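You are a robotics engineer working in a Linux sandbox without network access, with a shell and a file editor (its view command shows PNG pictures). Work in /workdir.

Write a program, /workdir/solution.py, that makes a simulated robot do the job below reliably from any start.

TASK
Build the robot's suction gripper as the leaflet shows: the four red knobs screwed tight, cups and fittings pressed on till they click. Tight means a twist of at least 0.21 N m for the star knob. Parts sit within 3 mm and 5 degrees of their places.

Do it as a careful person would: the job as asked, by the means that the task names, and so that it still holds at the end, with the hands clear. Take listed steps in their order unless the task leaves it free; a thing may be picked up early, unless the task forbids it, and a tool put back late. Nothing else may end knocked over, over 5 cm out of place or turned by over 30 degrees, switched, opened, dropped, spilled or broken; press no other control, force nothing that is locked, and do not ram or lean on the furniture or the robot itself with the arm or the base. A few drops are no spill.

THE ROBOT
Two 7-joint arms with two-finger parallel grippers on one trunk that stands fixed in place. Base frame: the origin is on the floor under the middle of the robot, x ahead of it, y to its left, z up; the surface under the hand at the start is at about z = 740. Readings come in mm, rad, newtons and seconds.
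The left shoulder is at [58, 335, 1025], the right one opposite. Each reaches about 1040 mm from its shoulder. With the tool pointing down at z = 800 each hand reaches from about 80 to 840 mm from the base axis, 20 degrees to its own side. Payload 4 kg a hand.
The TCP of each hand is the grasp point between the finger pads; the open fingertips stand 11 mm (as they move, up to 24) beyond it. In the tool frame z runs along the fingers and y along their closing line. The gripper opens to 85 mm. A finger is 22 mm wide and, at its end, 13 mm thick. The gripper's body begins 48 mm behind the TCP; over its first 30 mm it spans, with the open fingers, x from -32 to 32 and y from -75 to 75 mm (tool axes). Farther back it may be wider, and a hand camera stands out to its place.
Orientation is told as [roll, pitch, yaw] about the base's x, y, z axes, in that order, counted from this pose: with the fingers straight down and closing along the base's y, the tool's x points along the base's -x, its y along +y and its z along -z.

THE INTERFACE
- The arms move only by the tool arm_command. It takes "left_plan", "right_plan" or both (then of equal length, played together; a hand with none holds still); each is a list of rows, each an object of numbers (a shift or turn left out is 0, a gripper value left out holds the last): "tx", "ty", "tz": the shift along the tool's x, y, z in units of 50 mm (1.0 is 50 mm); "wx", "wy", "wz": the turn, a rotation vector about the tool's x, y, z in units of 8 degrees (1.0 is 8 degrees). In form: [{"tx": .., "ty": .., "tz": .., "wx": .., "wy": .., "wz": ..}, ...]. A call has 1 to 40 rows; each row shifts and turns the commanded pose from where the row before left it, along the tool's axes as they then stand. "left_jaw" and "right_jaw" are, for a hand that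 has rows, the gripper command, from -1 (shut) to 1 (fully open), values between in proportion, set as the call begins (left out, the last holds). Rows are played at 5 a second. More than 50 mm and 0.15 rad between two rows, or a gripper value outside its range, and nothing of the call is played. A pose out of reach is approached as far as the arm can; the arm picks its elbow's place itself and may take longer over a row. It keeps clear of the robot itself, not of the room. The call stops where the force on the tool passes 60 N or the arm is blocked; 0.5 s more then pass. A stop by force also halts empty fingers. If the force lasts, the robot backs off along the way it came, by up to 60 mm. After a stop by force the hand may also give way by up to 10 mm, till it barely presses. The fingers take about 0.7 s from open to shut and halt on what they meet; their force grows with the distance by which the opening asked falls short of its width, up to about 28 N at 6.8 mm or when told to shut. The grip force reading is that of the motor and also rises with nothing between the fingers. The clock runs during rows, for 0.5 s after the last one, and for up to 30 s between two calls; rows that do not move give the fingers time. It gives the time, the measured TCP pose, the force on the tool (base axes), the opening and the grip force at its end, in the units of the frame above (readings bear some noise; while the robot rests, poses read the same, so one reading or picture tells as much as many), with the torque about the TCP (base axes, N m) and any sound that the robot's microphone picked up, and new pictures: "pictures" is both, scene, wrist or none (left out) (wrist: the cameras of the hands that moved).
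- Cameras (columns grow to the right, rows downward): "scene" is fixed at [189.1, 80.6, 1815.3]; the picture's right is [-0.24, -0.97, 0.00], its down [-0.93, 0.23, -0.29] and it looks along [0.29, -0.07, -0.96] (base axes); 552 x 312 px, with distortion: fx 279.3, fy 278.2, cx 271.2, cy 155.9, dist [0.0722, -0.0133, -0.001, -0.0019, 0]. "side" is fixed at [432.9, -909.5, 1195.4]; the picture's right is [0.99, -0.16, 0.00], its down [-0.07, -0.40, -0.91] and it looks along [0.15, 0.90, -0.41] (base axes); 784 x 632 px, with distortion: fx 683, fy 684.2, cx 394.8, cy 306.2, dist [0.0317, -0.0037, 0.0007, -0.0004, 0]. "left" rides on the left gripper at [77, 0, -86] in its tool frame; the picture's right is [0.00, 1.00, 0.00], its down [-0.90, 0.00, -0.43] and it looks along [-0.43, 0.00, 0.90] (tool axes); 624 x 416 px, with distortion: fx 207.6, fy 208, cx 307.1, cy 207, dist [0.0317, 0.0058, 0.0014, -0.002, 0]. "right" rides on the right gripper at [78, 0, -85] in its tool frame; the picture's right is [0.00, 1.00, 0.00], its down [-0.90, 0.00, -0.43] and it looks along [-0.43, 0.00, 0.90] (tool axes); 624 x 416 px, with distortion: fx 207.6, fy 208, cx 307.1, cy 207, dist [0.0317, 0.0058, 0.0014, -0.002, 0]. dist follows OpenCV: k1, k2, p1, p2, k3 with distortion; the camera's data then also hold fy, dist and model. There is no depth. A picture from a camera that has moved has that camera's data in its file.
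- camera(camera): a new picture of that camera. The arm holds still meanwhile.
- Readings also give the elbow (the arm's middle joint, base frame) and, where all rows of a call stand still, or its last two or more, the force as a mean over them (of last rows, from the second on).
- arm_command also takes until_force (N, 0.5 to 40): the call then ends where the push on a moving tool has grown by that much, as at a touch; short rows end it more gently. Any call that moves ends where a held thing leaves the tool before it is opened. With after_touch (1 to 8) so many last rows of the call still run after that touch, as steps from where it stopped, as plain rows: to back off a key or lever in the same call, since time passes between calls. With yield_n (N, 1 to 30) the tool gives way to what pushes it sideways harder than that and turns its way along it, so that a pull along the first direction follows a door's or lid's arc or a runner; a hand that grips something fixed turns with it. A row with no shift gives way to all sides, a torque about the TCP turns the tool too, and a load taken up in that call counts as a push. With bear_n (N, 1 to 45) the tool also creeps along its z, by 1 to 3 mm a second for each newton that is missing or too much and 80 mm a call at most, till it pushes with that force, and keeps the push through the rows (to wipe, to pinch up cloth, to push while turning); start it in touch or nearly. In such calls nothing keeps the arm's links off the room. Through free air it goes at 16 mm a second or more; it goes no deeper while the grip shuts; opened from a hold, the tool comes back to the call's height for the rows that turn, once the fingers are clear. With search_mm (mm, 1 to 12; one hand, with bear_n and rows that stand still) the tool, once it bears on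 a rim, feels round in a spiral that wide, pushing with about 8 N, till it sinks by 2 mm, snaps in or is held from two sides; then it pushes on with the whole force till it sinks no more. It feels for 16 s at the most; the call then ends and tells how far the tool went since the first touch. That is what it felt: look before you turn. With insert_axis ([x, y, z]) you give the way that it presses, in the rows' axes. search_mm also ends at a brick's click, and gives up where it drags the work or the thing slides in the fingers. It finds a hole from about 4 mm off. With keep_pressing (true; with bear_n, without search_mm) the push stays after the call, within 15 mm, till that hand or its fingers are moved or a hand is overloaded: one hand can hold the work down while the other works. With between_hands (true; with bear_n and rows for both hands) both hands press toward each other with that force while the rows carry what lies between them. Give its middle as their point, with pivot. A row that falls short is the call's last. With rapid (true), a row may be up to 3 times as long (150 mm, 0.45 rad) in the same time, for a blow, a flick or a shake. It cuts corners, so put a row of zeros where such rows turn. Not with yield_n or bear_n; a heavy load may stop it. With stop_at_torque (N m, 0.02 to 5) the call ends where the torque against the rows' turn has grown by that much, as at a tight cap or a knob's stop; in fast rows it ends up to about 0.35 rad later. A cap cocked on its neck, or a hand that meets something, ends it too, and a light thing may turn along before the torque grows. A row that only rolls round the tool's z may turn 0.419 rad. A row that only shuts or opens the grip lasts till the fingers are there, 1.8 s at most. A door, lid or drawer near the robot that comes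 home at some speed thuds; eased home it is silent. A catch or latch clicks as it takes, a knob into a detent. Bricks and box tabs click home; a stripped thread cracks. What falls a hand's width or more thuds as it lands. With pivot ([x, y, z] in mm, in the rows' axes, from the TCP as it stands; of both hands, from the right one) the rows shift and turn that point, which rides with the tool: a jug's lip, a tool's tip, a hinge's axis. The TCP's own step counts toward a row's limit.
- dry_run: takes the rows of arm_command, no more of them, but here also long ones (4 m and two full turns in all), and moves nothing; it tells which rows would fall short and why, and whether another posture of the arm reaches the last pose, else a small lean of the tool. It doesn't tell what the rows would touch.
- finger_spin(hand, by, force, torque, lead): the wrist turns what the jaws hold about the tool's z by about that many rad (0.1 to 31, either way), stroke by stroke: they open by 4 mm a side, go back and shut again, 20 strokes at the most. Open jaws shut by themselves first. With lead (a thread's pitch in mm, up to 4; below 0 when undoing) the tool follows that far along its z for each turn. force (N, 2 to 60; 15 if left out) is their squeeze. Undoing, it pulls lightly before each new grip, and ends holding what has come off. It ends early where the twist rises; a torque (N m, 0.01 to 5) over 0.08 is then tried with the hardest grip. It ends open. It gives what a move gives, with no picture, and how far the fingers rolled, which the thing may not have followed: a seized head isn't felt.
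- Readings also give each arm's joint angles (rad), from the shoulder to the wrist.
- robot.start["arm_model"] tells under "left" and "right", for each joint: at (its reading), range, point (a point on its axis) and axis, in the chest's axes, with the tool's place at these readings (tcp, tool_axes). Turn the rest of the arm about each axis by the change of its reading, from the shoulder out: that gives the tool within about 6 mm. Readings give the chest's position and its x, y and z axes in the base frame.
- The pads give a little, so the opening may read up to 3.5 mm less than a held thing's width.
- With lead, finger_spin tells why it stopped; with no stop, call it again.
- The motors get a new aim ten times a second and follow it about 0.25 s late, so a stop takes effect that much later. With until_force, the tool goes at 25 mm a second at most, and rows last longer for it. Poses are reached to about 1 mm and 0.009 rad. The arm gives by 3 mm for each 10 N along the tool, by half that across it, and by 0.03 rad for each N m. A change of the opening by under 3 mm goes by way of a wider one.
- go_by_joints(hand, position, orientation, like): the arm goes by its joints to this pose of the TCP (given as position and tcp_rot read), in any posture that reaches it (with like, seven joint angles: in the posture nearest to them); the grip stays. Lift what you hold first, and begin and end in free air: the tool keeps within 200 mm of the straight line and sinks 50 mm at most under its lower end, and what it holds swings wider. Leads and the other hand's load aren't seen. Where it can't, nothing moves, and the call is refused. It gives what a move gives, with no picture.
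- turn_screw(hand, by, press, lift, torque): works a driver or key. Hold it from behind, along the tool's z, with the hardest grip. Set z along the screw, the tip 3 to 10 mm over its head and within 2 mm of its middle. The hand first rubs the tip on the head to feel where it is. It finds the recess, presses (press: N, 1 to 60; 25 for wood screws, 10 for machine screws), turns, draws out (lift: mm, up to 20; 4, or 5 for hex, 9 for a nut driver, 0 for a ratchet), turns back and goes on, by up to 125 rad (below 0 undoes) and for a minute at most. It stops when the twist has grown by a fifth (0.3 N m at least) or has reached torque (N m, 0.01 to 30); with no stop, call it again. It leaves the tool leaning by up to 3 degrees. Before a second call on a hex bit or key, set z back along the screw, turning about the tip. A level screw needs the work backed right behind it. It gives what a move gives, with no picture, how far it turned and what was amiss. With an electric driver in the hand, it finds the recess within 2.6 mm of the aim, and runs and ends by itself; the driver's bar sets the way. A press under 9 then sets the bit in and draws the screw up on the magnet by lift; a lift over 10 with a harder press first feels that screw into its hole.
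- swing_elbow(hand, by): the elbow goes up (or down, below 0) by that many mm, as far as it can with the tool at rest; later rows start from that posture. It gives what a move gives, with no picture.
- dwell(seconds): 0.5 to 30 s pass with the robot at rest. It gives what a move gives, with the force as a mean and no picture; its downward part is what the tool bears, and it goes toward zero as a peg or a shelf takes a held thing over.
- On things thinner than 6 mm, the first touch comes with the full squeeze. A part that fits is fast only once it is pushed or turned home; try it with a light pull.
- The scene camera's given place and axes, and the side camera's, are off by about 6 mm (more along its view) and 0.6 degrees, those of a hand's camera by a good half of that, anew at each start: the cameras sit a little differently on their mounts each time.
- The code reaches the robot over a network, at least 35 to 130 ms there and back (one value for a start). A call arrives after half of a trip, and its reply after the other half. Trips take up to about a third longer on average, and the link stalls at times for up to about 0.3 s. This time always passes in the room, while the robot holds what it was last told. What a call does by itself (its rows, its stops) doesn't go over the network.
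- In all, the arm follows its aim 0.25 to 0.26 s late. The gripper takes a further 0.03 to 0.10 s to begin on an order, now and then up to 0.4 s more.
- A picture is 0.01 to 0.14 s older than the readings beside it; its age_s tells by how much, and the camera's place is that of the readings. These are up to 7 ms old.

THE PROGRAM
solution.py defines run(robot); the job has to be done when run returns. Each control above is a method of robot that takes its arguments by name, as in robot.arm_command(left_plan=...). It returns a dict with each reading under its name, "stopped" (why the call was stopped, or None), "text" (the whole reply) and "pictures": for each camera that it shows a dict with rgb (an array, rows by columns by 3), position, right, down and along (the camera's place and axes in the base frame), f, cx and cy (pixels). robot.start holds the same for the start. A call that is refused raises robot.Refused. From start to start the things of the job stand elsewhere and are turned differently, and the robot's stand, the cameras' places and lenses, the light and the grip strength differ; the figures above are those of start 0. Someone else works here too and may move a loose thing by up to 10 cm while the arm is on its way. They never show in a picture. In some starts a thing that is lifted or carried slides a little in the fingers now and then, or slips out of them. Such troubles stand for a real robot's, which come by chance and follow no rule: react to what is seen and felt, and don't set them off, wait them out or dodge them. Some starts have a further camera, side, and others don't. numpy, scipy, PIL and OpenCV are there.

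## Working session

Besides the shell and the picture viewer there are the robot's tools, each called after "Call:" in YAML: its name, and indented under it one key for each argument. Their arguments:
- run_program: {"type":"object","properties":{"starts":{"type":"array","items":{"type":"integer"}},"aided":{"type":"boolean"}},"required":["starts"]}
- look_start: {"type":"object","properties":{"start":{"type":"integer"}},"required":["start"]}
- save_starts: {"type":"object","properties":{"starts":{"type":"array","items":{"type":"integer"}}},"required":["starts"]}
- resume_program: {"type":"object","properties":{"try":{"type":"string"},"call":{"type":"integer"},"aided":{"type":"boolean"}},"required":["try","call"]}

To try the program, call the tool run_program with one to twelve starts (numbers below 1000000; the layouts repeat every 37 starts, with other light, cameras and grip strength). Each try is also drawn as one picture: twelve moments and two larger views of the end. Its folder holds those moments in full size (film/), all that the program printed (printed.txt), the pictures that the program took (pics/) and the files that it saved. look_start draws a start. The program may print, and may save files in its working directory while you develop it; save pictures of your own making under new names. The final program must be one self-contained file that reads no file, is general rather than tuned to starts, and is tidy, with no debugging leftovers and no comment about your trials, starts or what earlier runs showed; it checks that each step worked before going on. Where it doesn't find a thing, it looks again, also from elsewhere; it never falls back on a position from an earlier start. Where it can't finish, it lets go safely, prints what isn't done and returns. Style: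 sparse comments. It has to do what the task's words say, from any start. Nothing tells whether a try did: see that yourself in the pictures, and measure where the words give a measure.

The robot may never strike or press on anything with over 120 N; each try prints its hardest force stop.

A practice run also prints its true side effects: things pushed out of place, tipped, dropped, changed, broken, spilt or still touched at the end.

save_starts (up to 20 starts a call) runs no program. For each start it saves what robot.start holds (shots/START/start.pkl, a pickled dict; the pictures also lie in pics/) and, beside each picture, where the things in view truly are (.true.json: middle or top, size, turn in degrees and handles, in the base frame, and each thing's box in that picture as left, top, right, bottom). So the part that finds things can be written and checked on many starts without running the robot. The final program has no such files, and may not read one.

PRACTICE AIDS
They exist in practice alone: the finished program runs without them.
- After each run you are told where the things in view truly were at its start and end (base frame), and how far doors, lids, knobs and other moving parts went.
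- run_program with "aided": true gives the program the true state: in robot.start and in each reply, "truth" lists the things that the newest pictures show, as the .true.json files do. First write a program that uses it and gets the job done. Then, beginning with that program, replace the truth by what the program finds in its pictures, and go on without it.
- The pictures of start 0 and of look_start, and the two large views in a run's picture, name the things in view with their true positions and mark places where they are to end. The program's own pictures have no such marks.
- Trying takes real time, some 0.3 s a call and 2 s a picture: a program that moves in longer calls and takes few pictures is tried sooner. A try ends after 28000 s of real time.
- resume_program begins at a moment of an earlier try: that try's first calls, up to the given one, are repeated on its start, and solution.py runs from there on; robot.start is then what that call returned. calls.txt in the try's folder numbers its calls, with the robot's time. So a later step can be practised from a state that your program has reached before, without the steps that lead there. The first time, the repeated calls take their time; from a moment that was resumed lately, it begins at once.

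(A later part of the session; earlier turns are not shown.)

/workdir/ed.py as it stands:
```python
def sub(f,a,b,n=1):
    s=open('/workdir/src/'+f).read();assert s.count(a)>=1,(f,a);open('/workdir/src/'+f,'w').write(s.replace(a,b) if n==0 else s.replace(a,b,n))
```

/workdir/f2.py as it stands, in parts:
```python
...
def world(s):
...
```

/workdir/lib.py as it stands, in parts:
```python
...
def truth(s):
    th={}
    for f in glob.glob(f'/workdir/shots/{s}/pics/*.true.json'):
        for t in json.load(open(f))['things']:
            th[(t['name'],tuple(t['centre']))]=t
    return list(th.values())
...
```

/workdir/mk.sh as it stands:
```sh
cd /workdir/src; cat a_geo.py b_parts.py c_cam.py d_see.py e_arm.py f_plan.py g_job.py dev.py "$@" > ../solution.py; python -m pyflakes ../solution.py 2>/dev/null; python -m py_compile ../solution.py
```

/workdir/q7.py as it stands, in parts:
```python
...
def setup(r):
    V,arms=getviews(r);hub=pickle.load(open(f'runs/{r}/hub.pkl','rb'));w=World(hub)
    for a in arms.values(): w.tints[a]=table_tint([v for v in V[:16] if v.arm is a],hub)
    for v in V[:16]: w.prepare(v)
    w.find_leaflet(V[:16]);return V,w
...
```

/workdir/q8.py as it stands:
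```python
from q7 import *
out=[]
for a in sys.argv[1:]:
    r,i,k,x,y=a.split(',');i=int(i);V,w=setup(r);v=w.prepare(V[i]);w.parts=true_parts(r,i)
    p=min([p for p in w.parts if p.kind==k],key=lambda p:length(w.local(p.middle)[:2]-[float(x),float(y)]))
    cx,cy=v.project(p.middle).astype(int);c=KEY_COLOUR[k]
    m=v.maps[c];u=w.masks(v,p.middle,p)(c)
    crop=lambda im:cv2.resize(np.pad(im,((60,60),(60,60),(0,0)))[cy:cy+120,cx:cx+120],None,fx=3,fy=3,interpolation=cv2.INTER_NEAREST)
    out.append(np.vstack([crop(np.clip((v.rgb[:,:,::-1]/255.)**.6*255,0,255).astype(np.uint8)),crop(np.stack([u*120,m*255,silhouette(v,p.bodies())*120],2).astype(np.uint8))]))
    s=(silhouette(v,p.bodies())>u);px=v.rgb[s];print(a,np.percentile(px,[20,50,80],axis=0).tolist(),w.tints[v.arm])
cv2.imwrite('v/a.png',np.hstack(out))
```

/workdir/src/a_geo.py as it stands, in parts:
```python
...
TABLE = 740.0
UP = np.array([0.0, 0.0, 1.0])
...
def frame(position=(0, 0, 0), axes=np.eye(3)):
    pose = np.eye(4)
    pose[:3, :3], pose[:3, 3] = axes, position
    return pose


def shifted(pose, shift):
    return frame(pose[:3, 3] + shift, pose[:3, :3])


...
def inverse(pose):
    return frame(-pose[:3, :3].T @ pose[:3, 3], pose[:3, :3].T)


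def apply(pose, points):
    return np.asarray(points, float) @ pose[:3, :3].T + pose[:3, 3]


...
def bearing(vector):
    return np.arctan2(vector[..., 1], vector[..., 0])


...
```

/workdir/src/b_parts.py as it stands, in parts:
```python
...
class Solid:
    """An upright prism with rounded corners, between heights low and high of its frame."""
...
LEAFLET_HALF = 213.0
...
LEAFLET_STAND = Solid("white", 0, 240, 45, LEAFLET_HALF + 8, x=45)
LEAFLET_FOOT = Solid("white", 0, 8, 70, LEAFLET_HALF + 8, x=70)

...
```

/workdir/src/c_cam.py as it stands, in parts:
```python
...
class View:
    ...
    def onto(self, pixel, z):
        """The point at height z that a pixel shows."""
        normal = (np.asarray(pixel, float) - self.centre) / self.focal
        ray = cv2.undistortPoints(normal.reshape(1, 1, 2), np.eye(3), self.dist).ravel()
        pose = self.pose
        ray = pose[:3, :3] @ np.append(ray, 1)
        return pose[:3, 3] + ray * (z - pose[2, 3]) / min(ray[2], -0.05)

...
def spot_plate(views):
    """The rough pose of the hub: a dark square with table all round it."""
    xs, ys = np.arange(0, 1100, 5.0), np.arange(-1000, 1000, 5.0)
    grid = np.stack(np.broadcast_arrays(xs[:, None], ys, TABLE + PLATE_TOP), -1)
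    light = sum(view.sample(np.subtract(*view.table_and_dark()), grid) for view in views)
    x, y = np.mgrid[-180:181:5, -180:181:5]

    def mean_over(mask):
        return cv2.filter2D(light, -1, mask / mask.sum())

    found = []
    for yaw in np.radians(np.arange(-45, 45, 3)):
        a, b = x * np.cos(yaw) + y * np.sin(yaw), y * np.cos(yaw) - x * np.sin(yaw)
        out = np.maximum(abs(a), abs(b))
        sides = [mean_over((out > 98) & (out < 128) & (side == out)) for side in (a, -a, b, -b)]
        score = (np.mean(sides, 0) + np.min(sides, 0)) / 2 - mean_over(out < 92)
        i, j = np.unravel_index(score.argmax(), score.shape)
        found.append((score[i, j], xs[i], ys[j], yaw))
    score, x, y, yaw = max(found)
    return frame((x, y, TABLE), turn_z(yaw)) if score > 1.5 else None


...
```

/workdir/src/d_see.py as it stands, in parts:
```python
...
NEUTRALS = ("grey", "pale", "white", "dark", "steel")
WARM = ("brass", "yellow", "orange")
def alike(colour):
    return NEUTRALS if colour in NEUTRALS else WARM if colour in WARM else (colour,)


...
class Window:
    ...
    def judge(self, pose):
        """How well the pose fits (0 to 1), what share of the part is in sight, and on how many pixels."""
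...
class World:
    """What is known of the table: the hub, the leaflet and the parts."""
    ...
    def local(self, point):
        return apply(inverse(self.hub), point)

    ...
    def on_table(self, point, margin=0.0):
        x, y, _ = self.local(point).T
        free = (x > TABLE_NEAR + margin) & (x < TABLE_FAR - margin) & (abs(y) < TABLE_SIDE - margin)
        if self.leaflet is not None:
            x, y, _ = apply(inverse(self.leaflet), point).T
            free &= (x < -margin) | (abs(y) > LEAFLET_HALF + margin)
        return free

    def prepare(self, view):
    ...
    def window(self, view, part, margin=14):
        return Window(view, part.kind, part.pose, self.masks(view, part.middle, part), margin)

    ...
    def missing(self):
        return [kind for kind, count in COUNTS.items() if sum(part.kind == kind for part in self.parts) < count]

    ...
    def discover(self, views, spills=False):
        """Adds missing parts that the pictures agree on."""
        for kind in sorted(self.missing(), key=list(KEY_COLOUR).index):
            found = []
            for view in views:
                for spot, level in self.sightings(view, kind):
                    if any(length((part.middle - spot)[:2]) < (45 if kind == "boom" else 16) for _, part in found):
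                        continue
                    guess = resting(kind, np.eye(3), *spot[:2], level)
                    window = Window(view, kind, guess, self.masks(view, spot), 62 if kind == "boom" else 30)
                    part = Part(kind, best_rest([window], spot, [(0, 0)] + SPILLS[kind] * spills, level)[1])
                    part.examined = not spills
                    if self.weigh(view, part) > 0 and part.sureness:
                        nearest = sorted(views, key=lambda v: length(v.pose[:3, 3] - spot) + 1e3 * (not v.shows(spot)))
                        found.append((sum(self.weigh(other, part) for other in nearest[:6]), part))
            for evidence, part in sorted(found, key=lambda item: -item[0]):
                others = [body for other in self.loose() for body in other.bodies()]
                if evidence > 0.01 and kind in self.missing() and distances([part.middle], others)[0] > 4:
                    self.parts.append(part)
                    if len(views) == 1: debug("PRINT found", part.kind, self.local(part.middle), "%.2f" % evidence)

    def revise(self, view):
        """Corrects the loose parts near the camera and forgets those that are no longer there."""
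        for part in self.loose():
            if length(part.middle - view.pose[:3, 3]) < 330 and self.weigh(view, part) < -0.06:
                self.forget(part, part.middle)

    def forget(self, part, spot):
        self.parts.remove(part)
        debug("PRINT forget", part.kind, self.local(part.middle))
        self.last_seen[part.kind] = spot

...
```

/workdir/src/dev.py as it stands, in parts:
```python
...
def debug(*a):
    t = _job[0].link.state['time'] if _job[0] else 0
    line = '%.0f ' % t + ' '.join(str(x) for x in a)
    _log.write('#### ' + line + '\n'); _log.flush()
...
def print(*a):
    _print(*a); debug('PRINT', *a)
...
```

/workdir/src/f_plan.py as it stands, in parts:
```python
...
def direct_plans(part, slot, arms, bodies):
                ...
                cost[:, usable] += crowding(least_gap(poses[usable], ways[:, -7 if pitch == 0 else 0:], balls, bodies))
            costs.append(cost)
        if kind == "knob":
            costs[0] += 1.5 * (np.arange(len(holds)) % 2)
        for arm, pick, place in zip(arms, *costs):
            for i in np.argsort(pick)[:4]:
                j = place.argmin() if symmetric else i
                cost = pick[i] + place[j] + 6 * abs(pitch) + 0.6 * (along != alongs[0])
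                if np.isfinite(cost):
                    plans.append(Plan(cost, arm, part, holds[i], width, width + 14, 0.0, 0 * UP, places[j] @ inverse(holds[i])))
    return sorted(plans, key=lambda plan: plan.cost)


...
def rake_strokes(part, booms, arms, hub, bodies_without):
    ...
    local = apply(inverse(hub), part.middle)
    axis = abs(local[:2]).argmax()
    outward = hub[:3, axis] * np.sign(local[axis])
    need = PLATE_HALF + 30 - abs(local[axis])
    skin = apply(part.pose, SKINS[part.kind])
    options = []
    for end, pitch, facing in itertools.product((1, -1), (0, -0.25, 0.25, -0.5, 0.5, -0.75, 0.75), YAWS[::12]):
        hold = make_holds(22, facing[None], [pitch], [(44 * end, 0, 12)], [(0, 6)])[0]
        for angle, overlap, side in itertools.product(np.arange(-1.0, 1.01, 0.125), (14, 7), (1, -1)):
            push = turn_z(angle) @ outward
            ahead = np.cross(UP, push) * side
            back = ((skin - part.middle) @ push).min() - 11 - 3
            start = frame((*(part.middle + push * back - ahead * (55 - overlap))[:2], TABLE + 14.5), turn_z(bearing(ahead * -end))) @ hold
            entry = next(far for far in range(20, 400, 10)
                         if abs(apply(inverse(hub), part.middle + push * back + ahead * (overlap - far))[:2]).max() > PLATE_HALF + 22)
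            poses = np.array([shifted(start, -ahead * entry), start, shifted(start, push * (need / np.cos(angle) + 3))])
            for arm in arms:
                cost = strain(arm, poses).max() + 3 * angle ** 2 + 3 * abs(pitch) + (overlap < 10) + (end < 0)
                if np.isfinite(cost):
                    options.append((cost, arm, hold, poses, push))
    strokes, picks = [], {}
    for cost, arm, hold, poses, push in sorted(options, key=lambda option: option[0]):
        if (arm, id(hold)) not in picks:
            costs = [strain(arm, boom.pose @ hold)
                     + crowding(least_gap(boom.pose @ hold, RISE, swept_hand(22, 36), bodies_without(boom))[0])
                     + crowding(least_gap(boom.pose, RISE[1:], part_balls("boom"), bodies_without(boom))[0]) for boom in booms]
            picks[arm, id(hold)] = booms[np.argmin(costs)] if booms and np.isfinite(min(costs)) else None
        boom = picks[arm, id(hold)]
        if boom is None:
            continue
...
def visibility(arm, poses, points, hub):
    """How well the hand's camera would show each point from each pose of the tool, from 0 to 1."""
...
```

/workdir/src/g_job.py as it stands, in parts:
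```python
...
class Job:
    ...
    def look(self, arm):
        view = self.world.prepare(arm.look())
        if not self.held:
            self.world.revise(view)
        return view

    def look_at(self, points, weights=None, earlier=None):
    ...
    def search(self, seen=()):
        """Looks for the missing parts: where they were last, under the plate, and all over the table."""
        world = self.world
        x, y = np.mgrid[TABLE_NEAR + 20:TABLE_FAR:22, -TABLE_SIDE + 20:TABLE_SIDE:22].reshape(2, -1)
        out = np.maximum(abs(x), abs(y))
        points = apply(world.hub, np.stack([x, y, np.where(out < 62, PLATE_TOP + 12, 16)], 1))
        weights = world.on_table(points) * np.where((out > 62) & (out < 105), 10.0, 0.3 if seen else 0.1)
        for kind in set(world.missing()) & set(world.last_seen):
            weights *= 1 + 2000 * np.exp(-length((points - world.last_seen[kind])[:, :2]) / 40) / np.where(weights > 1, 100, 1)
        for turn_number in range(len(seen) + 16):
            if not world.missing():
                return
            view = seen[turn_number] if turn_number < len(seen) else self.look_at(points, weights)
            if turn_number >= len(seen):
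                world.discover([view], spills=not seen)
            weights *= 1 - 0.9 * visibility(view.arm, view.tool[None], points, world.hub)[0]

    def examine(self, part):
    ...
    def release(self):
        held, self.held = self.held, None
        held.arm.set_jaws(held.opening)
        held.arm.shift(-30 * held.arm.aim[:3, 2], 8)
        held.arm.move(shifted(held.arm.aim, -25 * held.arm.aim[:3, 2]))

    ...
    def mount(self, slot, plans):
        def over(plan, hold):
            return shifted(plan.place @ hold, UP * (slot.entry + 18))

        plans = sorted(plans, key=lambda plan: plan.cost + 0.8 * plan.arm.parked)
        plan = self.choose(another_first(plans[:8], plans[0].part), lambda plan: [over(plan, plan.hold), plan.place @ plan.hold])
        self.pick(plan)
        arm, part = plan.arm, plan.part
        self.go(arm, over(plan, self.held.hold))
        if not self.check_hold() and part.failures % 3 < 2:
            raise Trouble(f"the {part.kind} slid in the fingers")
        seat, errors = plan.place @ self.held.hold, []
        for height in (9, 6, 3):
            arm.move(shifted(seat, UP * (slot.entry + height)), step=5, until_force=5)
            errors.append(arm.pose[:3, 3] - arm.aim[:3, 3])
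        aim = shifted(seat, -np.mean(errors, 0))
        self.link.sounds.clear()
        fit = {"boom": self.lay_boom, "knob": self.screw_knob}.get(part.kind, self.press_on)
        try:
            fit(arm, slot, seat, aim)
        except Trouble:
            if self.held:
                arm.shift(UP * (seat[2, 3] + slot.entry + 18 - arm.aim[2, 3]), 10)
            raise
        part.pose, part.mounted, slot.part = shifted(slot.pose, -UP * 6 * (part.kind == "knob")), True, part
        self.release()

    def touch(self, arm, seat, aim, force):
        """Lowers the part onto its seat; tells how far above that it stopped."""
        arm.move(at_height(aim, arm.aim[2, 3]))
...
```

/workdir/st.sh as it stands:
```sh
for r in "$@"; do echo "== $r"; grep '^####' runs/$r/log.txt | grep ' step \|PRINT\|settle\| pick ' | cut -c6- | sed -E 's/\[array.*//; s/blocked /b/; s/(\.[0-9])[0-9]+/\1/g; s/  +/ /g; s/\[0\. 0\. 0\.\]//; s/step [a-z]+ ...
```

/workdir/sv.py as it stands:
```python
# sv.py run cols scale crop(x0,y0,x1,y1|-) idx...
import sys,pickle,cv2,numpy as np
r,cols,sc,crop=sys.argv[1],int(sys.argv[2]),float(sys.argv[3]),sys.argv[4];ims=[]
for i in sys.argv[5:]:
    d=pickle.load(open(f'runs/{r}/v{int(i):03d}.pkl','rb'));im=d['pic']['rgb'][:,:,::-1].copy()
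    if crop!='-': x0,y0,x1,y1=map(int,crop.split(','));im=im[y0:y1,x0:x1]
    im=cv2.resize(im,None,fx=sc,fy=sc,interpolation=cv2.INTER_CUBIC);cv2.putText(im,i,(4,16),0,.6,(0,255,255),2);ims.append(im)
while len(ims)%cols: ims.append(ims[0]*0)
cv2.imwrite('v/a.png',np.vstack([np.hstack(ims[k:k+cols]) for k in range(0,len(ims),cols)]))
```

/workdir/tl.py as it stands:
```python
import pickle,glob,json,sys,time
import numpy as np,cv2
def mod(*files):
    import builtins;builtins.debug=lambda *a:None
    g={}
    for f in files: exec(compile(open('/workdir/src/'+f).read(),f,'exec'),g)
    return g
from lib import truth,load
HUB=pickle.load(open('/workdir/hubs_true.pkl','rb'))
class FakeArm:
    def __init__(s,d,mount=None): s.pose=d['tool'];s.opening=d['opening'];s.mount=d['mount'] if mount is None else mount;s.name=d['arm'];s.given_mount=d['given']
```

```bash
cd /workdir; cat q7.py; cat lib.py | head -40; cat s1.py; N=30 sh st.sh 020_start35; ls runs/020_start35 | head -50; ls shots | wc -l
```

```text
from p1 import *
# evidence for true parts in every view
def kindof(n): return next((k for k in COUNTS if k in n),None)
def setup(r):
    V,arms=getviews(r);hub=pickle.load(open(f'runs/{r}/hub.pkl','rb'));w=World(hub)
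    for a in arms.values(): w.tints[a]=table_tint([v for v in V[:16] if v.arm is a],hub)
    for v in V[:16]: w.prepare(v)
    w.find_leaflet(V[:16]);return V,w
def true_parts(r,i,old=()):
    d=pickle.load(open(f'runs/{r}/v{i:03d}.pkl','rb'));P=[]
    for t in d['truth']:
        k=kindof(t['name'])
        if k:
            p=Part(k,frame(np.array(t['centre'])-UP*SKINS[k][:,2].max()/2,turn_z(np.radians(t['yaw']))));p.mounted=t['centre'][2]>800;p.tilt=t['tilt'];P.append(p)
    return P
if __name__=='__main__':
  for r in sys.argv[1:]:
    V,w=setup(r);n=0
    for i,v in enumerate(V[:60]):
        w.prepare(v);w.parts=true_parts(r,i)
        if 15<v.opening<45 and min(length(p.middle-v.tool[:3,3]) for p in w.parts)<50: continue
        for p in w.loose():
            if length(p.middle-v.pose[:3,3])<330:
                t=p.pose;e=w.weigh(v,p);n+=1;d=length((p.pose-t)[:3,3]);p.pose=t
                if e<-0.02 or (d>4 and p.sureness>.15): print(r[4:],i,p.kind,w.local(p.middle),'e %.2f d %.1f sure %.2f'%(e,d,p.sureness),np.round(w.window(v,p).judge(t),2).tolist())
    print(r,n)
import pickle,cv2,json,glob,numpy as np
def load(s): return pickle.load(open(f'/workdir/shots/{s}/start.pkl','rb'))
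def truth(s):
    th={}
    for f in glob.glob(f'/workdir/shots/{s}/pics/*.true.json'):
        for t in json.load(open(f))['things']:
            th[(t['name'],tuple(t['centre']))]=t
    return list(th.values())
def proj(p,P):
    P=np.asarray(P,float)-p['position']
    x=P@np.array(p['right']);y=P@np.array(p['down']);z=P@np.array(p['along'])
    x=x/z;y=y/z
    k1,k2,p1,p2,k3=p.get('dist',[0]*5)
    r2=x*x+y*y;g=1+k1*r2+k2*r2*r2+k3*r2**3
    u=x*g+2*p1*x*y+p2*(r2+2*x*x);v=y*g+p1*(r2+2*y*y)+2*p2*x*y
    u=np.where((z>0)&(r2<4),u,1e3)
    return np.stack([p['f']*u+p['cx'],p.get('fy',p['f'])*v+p['cy']],-1)
def ortho(p,x0,x1,y0,y1,z,res):
    xs=np.arange(x1,x0,-res);ys=np.arange(y1,y0,-res)
    X,Y=np.meshgrid(xs,ys,indexing='ij')
    uv=proj(p,np.stack([X,Y,np.full_like(X,z,dtype=float)],-1)).astype(np.float32)
    return cv2.remap(p['rgb'],uv[...,0],uv[...,1],cv2.INTER_CUBIC)[:,:,::-1].copy()
def loadpic(path):
    d=json.load(open(path.replace('.png','.json')))
    d={k:(np.array(v) if isinstance(v,list) else v) for k,v in d.items()}
    d['rgb']=cv2.imread(path)[:,:,::-1].copy()
    return d
# planner-only simulation: s1.py layouts... (m12 = mirrored)
from tl import *
G=mod('a_geo.py','b_parts.py','c_cam.py','d_see.py','e_arm.py','f_plan.py','g_job.py');G['debug']=lambda *a:None;globals().update(G)
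import f2
np.set_printoptions(suppress=True,precision=0,linewidth=200)
class L: pass
class Done(Exception): pass
def make(name):
    s=int(name.lstrip('m'));w0,_=f2.world(s);lk=L();lk.state=load(s)
    M=np.diag([1,-1,1,1.]) if name[0]=='m' else np.eye(4);mir=lambda T:M@T@M
    w=World(mir(w0.hub));w.leaflet=mir(w0.leaflet);w.parts=[Part(p.kind,mir(p.pose),1) for p in w0.parts]
    j=Sim.__new__(Sim);j.link=lk;j.both=[SimArm(lk,n) for n in('left','right')];j.world=w;j.held=None;j.slots=leaflet_steps(w.hub);j.log=[]
    j.arms=[a for a in j.both if a.spare_reach(frame(w.hub[:3,3]+UP*130,TOOL_DOWN))>-25];j.random=np.random.default_rng(0)
    for a in j.both: a.at=a.aim=a.rest_pose();a.parked=True;a.open=85
    return j
class SimArm(Arm):
    at=None
    pose=property(lambda s:s.at if s.at is not None else Arm.pose.fget(s))
    opening=property(lambda s:s.open)
    def read(s,w): return np.array([0,.5,0,1.4,0,1.4,-s.side*s.twist(s.aim)]) if w=='joint angles' else Arm.read(s,w)
    def can_follow(s,g): return True
    def move(s,*g,**k): s.at=s.aim=g[-1];s.parked=False;return True
    def set_jaws(s,o): s.open=o;return o
    def unwind(s): pass
class Sim(Job):
    def look(s,arm): pass
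    def look_at(s,*a,**k): pass
    def search(s): pass
    def examine(s,p): p.examined=True;p.sureness=1
    def check_hold(s): return True
    def check_grip(s): pass
    def pick(s,plan):
        T=grip_pose(plan.part,plan.hold,plan.skew);plan.arm.move(shifted(T,plan.way_out+UP*22));plan.arm.open=plan.width;s.held=plan
        s.log.append('%s:%s%s'%(plan.part.kind[:3],plan.arm.name[0],'/%.0f'%np.degrees(lean_of(T)) if lean_of(T)>.3 else ''))
    def rake(s,part,strokes): s.log.append('RAKE(%s %.1f)'%(part.kind,strokes[0].plan.cost));Job.rake(s,part,strokes)
    def mount(s,slot,plans):
        plans=sorted(plans,key=lambda p:p.cost+.8*p.arm.parked);plan=s.choose(plans[:8]);s.pick(plan);s.log.pop()
        s.go(plan.arm,shifted(plan.place@plan.hold,UP*(slot.entry+18)));plan.arm.move(plan.place@plan.hold)
        p=plan.part;p.pose,p.mounted,slot.part=shifted(slot.pose,-UP*6*(p.kind=='knob')),True,p;s.release();s.log.append('.')
    def step(s,slot):
        s.n=getattr(s,'n',0)+1
        if s.n>40: raise Done
        Job.step(s,slot)
    def survey(s): pass
if __name__=='__main__':
  for name in sys.argv[1:]:
    j=make(name);t0=time.time();G['print']=lambda m:j.log.append('['+m[:44]+']')
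    try: j.build();r='ok'
    except (Trouble,Done) as e: r='FAIL '+str(e)
    print(name,r,'%.0fs'%(time.time()-t0),' '.join(j.log).replace('. ','.')[:420],flush=True)
== 020_start35
223 > silencer [ 333.7 -120.1 19. ] b4
230 PRINT the silencer cannot be got at.
230 > cup [ 109.9 -139.7 15. ] b4 | cup right 0.3/0
256 > boom [-81.8 131.0 9.4 ] b3 | boom right 1.6/0
290 > filter [93.1 93.3 21. ] b2 | filter left 1.9/20
323 > silencer [ 336.0 -120.0 19. ] b1
336 PRINT the silencer cannot be got at.
342 > silencer [ 336.0 -120.0 19. ] b1
349 PRINT the silencer cannot be got at.
349 > silencer [ 337.7 -117.8 19. ] b1
353 PRINT the silencer cannot be got at.
359 > boom [-28.1 277.8 9.4 ] b0
359 PRINT ror('stop at first mount')
359 PRINT real 574 sim 359 cpu 60
calls.txt
film
film.png
hub.pkl
log.txt
mounts.pkl
pics
printed.txt
solution.py
v000.pkl
v001.pkl
v002.pkl
v003.pkl
v004.pkl
v005.pkl
v006.pkl
v007.pkl
v008.pkl
v009.pkl
v010.pkl
v011.pkl
v012.pkl
v013.pkl
v014.pkl
v015.pkl
v016.pkl
v017.pkl
v018.pkl
v019.pkl
v020.pkl
v021.pkl
v022.pkl
v023.pkl
v024.pkl
v025.pkl
v026.pkl
v027.pkl
v028.pkl
v029.pkl
v030.pkl
v031.pkl
v032.pkl
v033.pkl
v034.pkl
v035.pkl
v036.pkl
v037.pkl
v038.pkl
v039.pkl
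v040.pkl
37
```

```bash
cd /workdir; python sv.py 020_start35 2 1 - 11 22 17 18; python - <<'E'
from lib import *
import numpy as np
for s in (0,35,16,4):
  for t in truth(s):
    if 'leaf' in t['name'] or 'stand' in t['name'] or 'hub' in t['name']: print(s,{k:v for k,v in t.items() if k!='box'})
E
```

```text
(no output)
```

View /workdir/v/a.png

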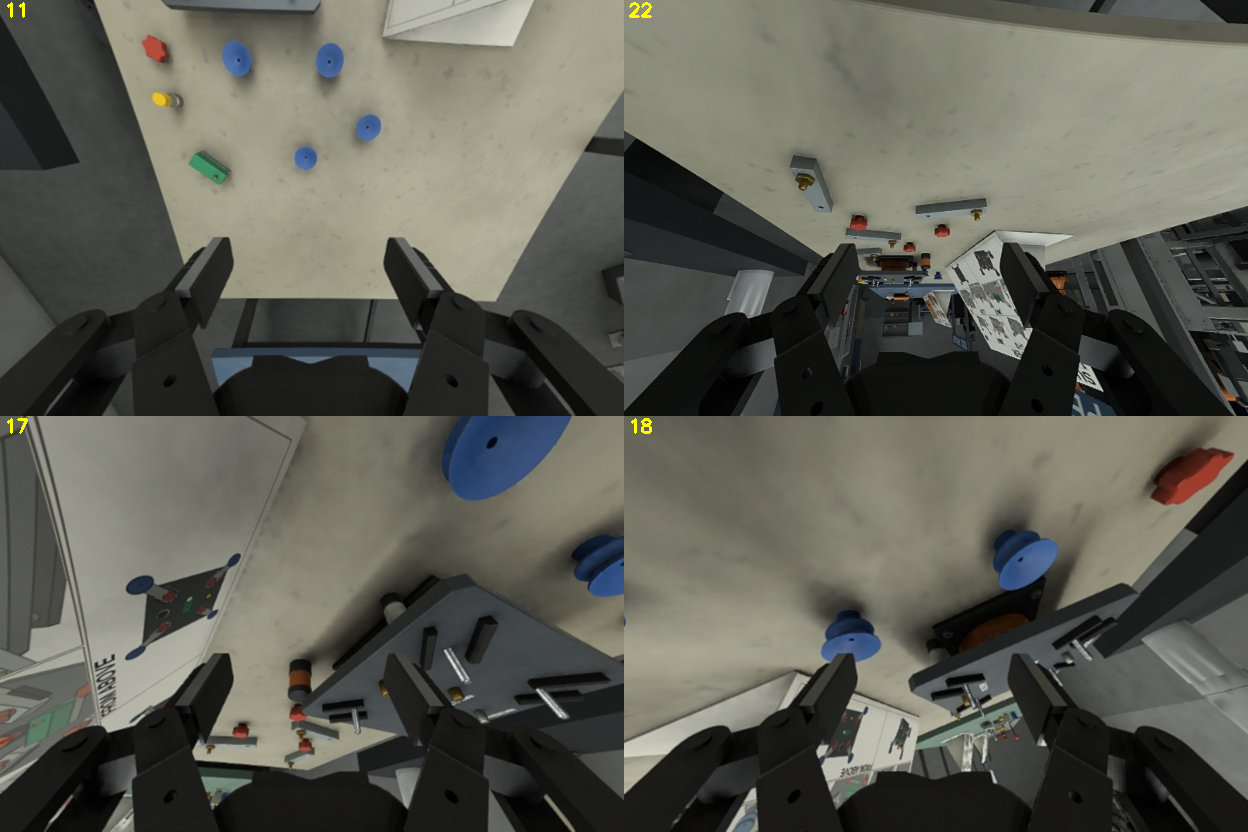

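```bash
cd /workdir; cat > q12.py <<'E'
from q7 import *
V,w=setup('020_start35')
L=inverse(w.leaflet)
print('leaflet',w.local(w.leaflet[:3,3]),np.degrees(bearing(w.leaflet[:3,0])))
for i,px in ((11,(385,38)),(11,(513,45)),(11,(533,0)),(22,(1073-624,235)),(22,(995-624,230)),(17,(303,425-416))):
    print(i,px,apply(L,V[i].onto(px,TABLE+2)))
print(apply(L,apply(w.hub,(335,-120,19))))
E
python q12.py; python q8.py 020_start35,17,silencer,67,-40 020_start35,18,silencer,67,-40; python - <<'E'
from lib import *
print(sorted({t['name'] for t in truth(35)}))
E
```

```text
leaflet [210. 105.   0.] -4.167590619599651
11 (385, 38) [  -0.7 -212.5    2. ]
11 (513, 45) [ 187.3 -209.3    2. ]
11 (533, 0) [ 185.9 -163.4    2. ]
22 (449, 235) [186.1 208.2   2. ]
22 (371, 230) [ -2.3 208.2   2. ]
17 (303, 9) [  -3.8 -210.8    2. ]
[ 142.3 -214.5   19. ]
020_start35,17,silencer,67,-40 [[11.0, 11.0, 10.0], [15.0, 15.0, 13.0], [32.0, 31.600000000000023, 27.0]] [ 0.  -0.1]
020_start35,18,silencer,67,-40 [[8.0, 8.800000000000004, 9.0], [32.0, 32.0, 29.5], [60.0, 62.0, 56.20000000000002]] [ 0.  -0.1]
['bellows cup', 'exhaust silencer', 'gripper boom', 'panel sensor', 'star knob', 'vacuum ejector', 'vacuum filter']
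```

View /workdir/v/a.png

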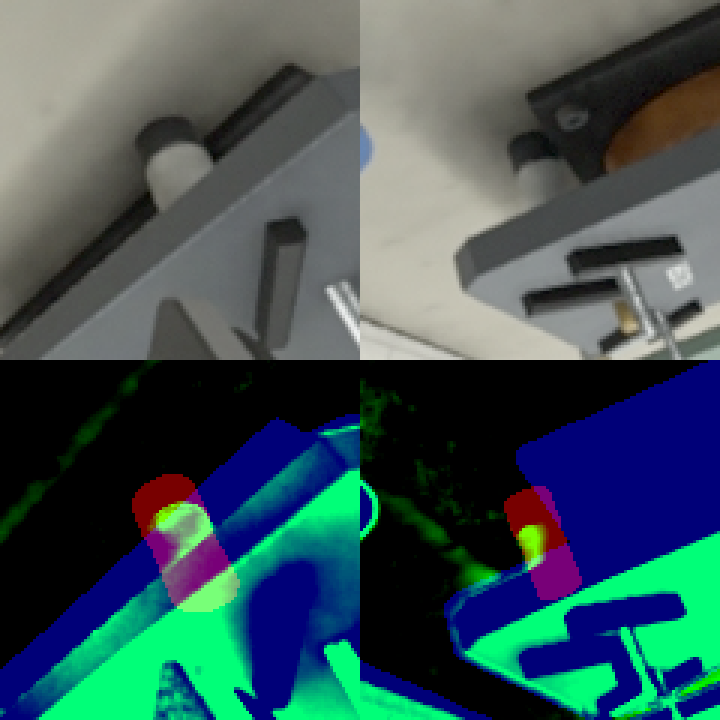

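```bash
cd /workdir; cat > e1.py <<'E'
from ed import sub
sub('src/b_parts.py','LEAFLET_FOOT = Solid("white", 0, 8, 70, LEAFLET_HALF + 8, x=70)','LEAFLET_FOOT = Solid("white", 0, 8, 100, LEAFLET_HALF + 8, x=98)')
sub('src/d_see.py','''    return NEUTRALS if colour in NEUTRALS else WARM if colour in WARM else (colour,)''',
'''    """The colours that can be mistaken for this one."""
    if colour in ("white", "pale"):
        return ("grey", "white", "steel")
    return NEUTRALS if colour in NEUTRALS else WARM if colour in WARM else (colour,)''')
sub('src/d_see.py','free &= (x < -margin) | (abs(y) > LEAFLET_HALF + margin)','free &= (x < -margin) | (abs(y) > LEAFLET_HALF + 6 + margin)')
sub('src/f_plan.py','''        for angle, overlap, side in itertools.product(np.arange(-1.0, 1.01, 0.125), (14, 7), (1, -1)):''','''        for angle, overlap, side in itertools.product(np.arange(-1.0, 1.01, 0.125), (14, 7), (1, -1)):''')
sub('src/f_plan.py','''TABLE + 14.5), turn_z''','''TABLE), turn_z''')
sub('src/f_plan.py','''                if np.isfinite(cost):
                    options.append((cost, arm, hold, poses, push))''','''                if np.isfinite(cost):
                    options += [(cost + 0.15 * height, arm, hold, frame(UP * height) @ poses) for height in (4, 9, 14.5)]''')
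sub('src/f_plan.py','for cost, arm, hold, poses, push in sorted(','for cost, arm, hold, poses in sorted(')
sub('src/g_job.py','''        part.pose, part.mounted, slot.part = shifted(slot.pose, -UP * 6 * (part.kind == "knob")), True, part
        self.release()
''','''        part.pose, part.mounted, slot.part = shifted(slot.pose, -UP * 6 * (part.kind == "knob")), True, part
        self.release()
        view = self.look(arm)
        debug("mounted", part.kind, np.round(self.world.window(view, part).judge(part.pose), 2))
''')
E
python e1.py; sh mk.sh; cat > q13.py <<'E'
from q7 import *
r=sys.argv[1];V,w=setup(r)
w.discover(V[:16][::-1]);print(w.missing())
for i in map(int,sys.argv[2:]):
    w.discover([w.prepare(V[i])]);print(i,w.missing())
for p in w.parts:
    if p.kind=='silencer':print(w.local(p.middle),p.sureness)
E
cat p1.py | head -30; python q13.py 020_start35 16 17 18
```

```text
from tl import *
globals().update(mod('a_geo.py','b_parts.py','c_cam.py','d_see.py'))
np.set_printoptions(suppress=True,precision=1,linewidth=200)
def getviews(r):
    mounts=pickle.load(open(f'runs/{r}/mounts.pkl','rb'));arms={};V=[]
    for f in sorted(glob.glob(f'runs/{r}/v0*.pkl')):
        d=pickle.load(open(f,'rb'));a=arms.setdefault(d['arm'],FakeArm(d,mounts[d['arm']]));a.pose=d['tool'];a.opening=d['opening']
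        V.append(View(d['pic'],a))
    return V,arms
def report(w,s):
    T=truth(s);used=set()
    for p in w.parts:
        c=[(length(p.middle[:2]-t['centre'][:2]),i) for i,t in enumerate(T) if p.kind in t['name']];d,i=min(c)
        dy=np.degrees(bearing(p.pose[:3,0]))-T[i]['yaw'];m=60 if p.kind=='knob' else 360;dy=(dy+m/2)%m-m/2
        if d<20: used.add(i)
        if 1 or d>2.5 or (p.kind not in ROUND and abs(dy)>6) or not p.upright: print('  ',p.kind,w.local(p.middle),'err %.1f yaw %.0f sure %.2f'%(d,0 if p.kind in ROUND else dy,p.sureness),p.upright)
    print(s,len(w.parts),'missing',[(t['name'],w.local(t['centre'])) for i,t in enumerate(T) if i not in used])
def overlay(v,w):
    im=v.rgb[:,:,::-1].copy();im[v.hand>0]+=np.array([40,0,0],np.uint8)
    im=cv2.resize(im,None,fx=2,fy=2,interpolation=cv2.INTER_CUBIC)
    for so,pl in w.bodies():
        P=apply(pl,so.corners)
        if apply(inverse(v.pose),P)[:,2].min()<20: continue
        cv2.polylines(im,[cv2.convexHull(((v.project(P)*2+.5)*16).astype(np.int32))],True,(0,255,0),1,cv2.LINE_AA,4)
    return im
if __name__=='__main__':
  for r in sys.argv[1:]:
    V,arms=getviews(r);w=World(pickle.load(open(f'runs/{r}/hub.pkl','rb')));t0=time.time()
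    for a in arms.values(): w.tints[a]=table_tint([v for v in V if v.arm is a],w.hub)
    for v in V: w.prepare(v)
['filter']
16 ['filter']
17 ['filter']
18 ['filter']
[99.8 98.  19. ] 0.05891359000955653Traceback (most recent call last):
  File "/workdir/e1.py", line 2, in <module>
    sub('src/b_parts.py','LEAFLET_FOOT = Solid("white", 0, 8, 70, LEAFLET_HALF + 8, x=70)','LEAFLET_FOOT = Solid("white", 0, 8, 100, LEAFLET_HALF + 8, x=98)')
    ~~~^^^^^^^^^^^^^^^^^^^^^^^^^^^^^^^^^^^^^^^^^^^^^^^^^^^^^^^^^^^^^^^^^^^^^^^^^^^^^^^^^^^^^^^^^^^^^^^^^^^^^^^^^^^^^^^^^^^^^^^^^^^^^^^^^^^^^^^^^^^^^^^^^^^^^^^
  File "/workdir/ed.py", line 2, in sub
    s=open('/workdir/src/'+f).read();assert s.count(a)>=1,(f,a);open('/workdir/src/'+f,'w').write(s.replace(a,b) if n==0 else s.replace(a,b,n))
      ~~~~^^^^^^^^^^^^^^^^^^^
FileNotFoundError: [Errno 2] No such file or directory: '/workdir/src/src/b_parts.py'
```

```bash
cd /workdir; (timeout 560 python s1.py 2 4 11 16 17 > o1.txt 2>&1 &); timeout 560 python s1.py 21 22 25 35 > o2.txt 2>&1; sleep 20; cat o1.txt o2.txt | cut -c1-260
```

```text
2 ok 19s eje:r kno:r kno:r kno:r/30 RAKE(knob 0.5) boo:r kno:r ................
4 ok 34s boo:l/20 RAKE(knob 4.2) boo:r kno:r RAKE(knob 1.3) boo:l boo:l kno:l kno:l/40 ................
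11 ok 15s kno:l/40 RAKE(cup 1.3) boo:l ................
16 ok 26s kno:r/20 boo:l/20 kno:r RAKE(cup 5.6) boo:r cup:r ................
17 ok 19s kno:l/20 kno:l/20 cup:r/60 RAKE(cup 0.8) boo:l cup:l ................
21 ok 35s kno:r/20 boo:l/20 kno:l RAKE(cup 3.2) boo:l cup:r RAKE(cup 1.3) boo:l cup:r/20 ................
22 ok 19s kno:l boo:l cup:r/60 RAKE(knob 3.0) boo:l kno:r ................
25 ok 22s kno:l/20 kno:l cup:r cup:r/40 RAKE(knob 0.3) boo:l kno:r ................
35 ok 22s cup:r boo:r fil:l/20 RAKE(silencer 0.8) boo:r ................
```

```bash
cd /workdir; sed -i "s#'src/#'#" e1.py; python e1.py; sh mk.sh; python q13.py 020_start35 16 17 18; python sv.py 020_start35 4 .5 - 0 1 2 3 4 5 6 7 8 9 10 11 12 13 14 15
```

```text
['filter']
16 ['filter']
17 ['filter']
18 ['filter']
[99.8 98.  19. ] 0.05891359000955653
```

View /workdir/v/a.png

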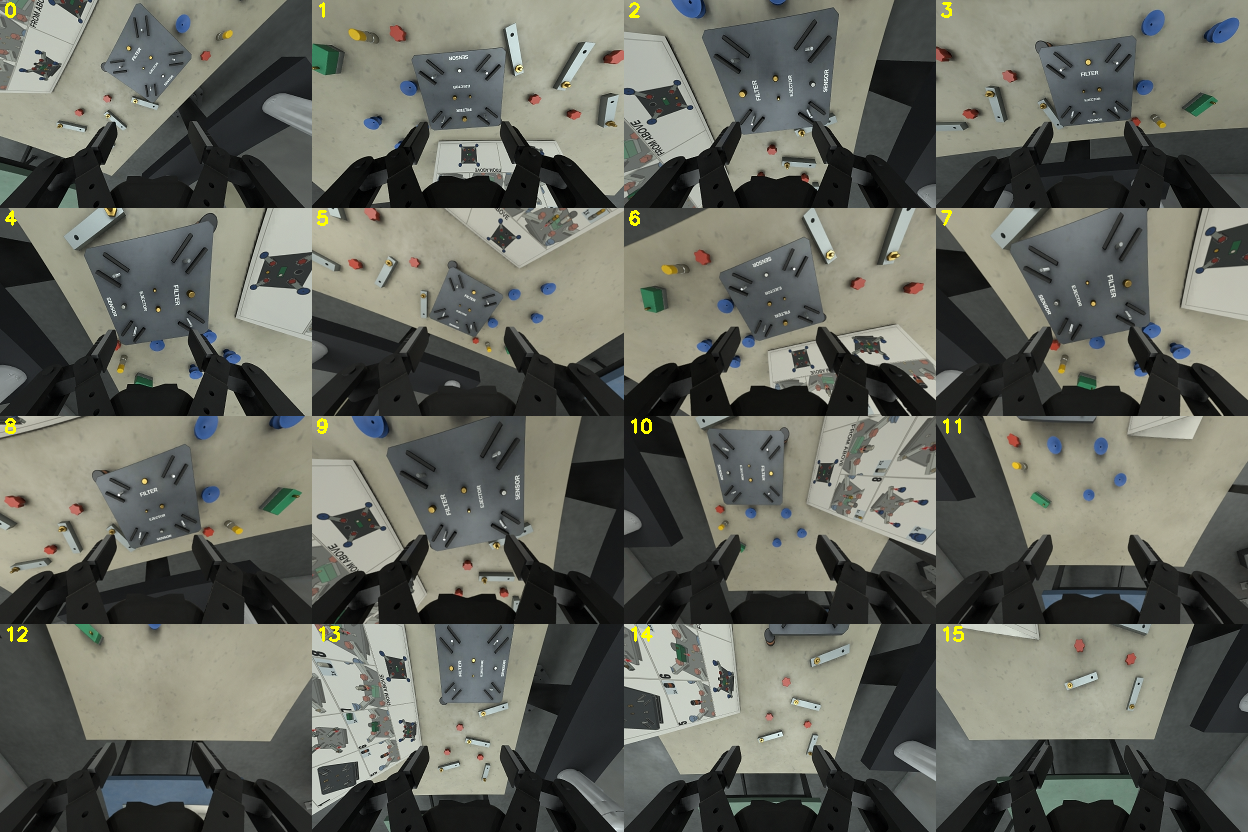

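```bash
cd /workdir; cat > e2.py <<'E'
from ed import sub
sub('g_job.py','''        for turn_number in range(len(seen) + 16):
            if not world.missing():
                return
            view = seen[turn_number] if turn_number < len(seen) else self.look_at(points, weights)
            if turn_number >= len(seen):
                world.discover([view], spills=not seen)
            weights *= 1 - 0.9 * visibility(view.arm, view.tool[None], points, world.hub)[0]
''','''        views = list(seen)
        while world.missing() and len(views) < len(seen) + 16:
            shown = [visibility(view.arm, view.tool[None], points, world.hub)[0] for view in views]
            views.insert(0, self.look_at(points, weights * np.prod(1 - 0.9 * np.array(shown), 0)))
            world.discover(views, spills=not seen)
''')
sub('d_see.py','''if len(views) == 1: debug(''','''if len(views) != 16 and len(views) != 11: debug(''')
E
python e2.py; cat > q13.py <<'E'
from q7 import *
r=sys.argv[1];V,w=setup(r);debug=print
import p1;World.forget.__globals__['debug']=print
vs=V[:16][::-1];w.discover(vs);print(w.missing())
for i in map(int,sys.argv[2:]):
    t0=time.time();v=w.prepare(V[i]);w.revise(v);vs.insert(0,v);w.discover(vs);print(i,w.missing(),'%.1fs'%(time.time()-t0))
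for p in w.parts:
    if p.kind in('silencer','filter'):print(w.local(p.middle),p.sureness)
E
python q13.py 020_start35 16 17 18
```

```text
['filter']
16 ['filter'] 1.0s
PRINT forget silencer [99.8 98.  19. ]
PRINT found filter [93.1 93.3 21. ] 0.24
PRINT found silencer [ 68.4 -40.5  19. ] 0.04
17 [] 5.7s
18 [] 0.3s
[93.1 93.3 21. ] 0.4363036611220182
[ 69.9 -36.7  19. ] 0.09956153765473076
```

```bash
cd /workdir; sh mk.sh
```

```text
(no output)
```

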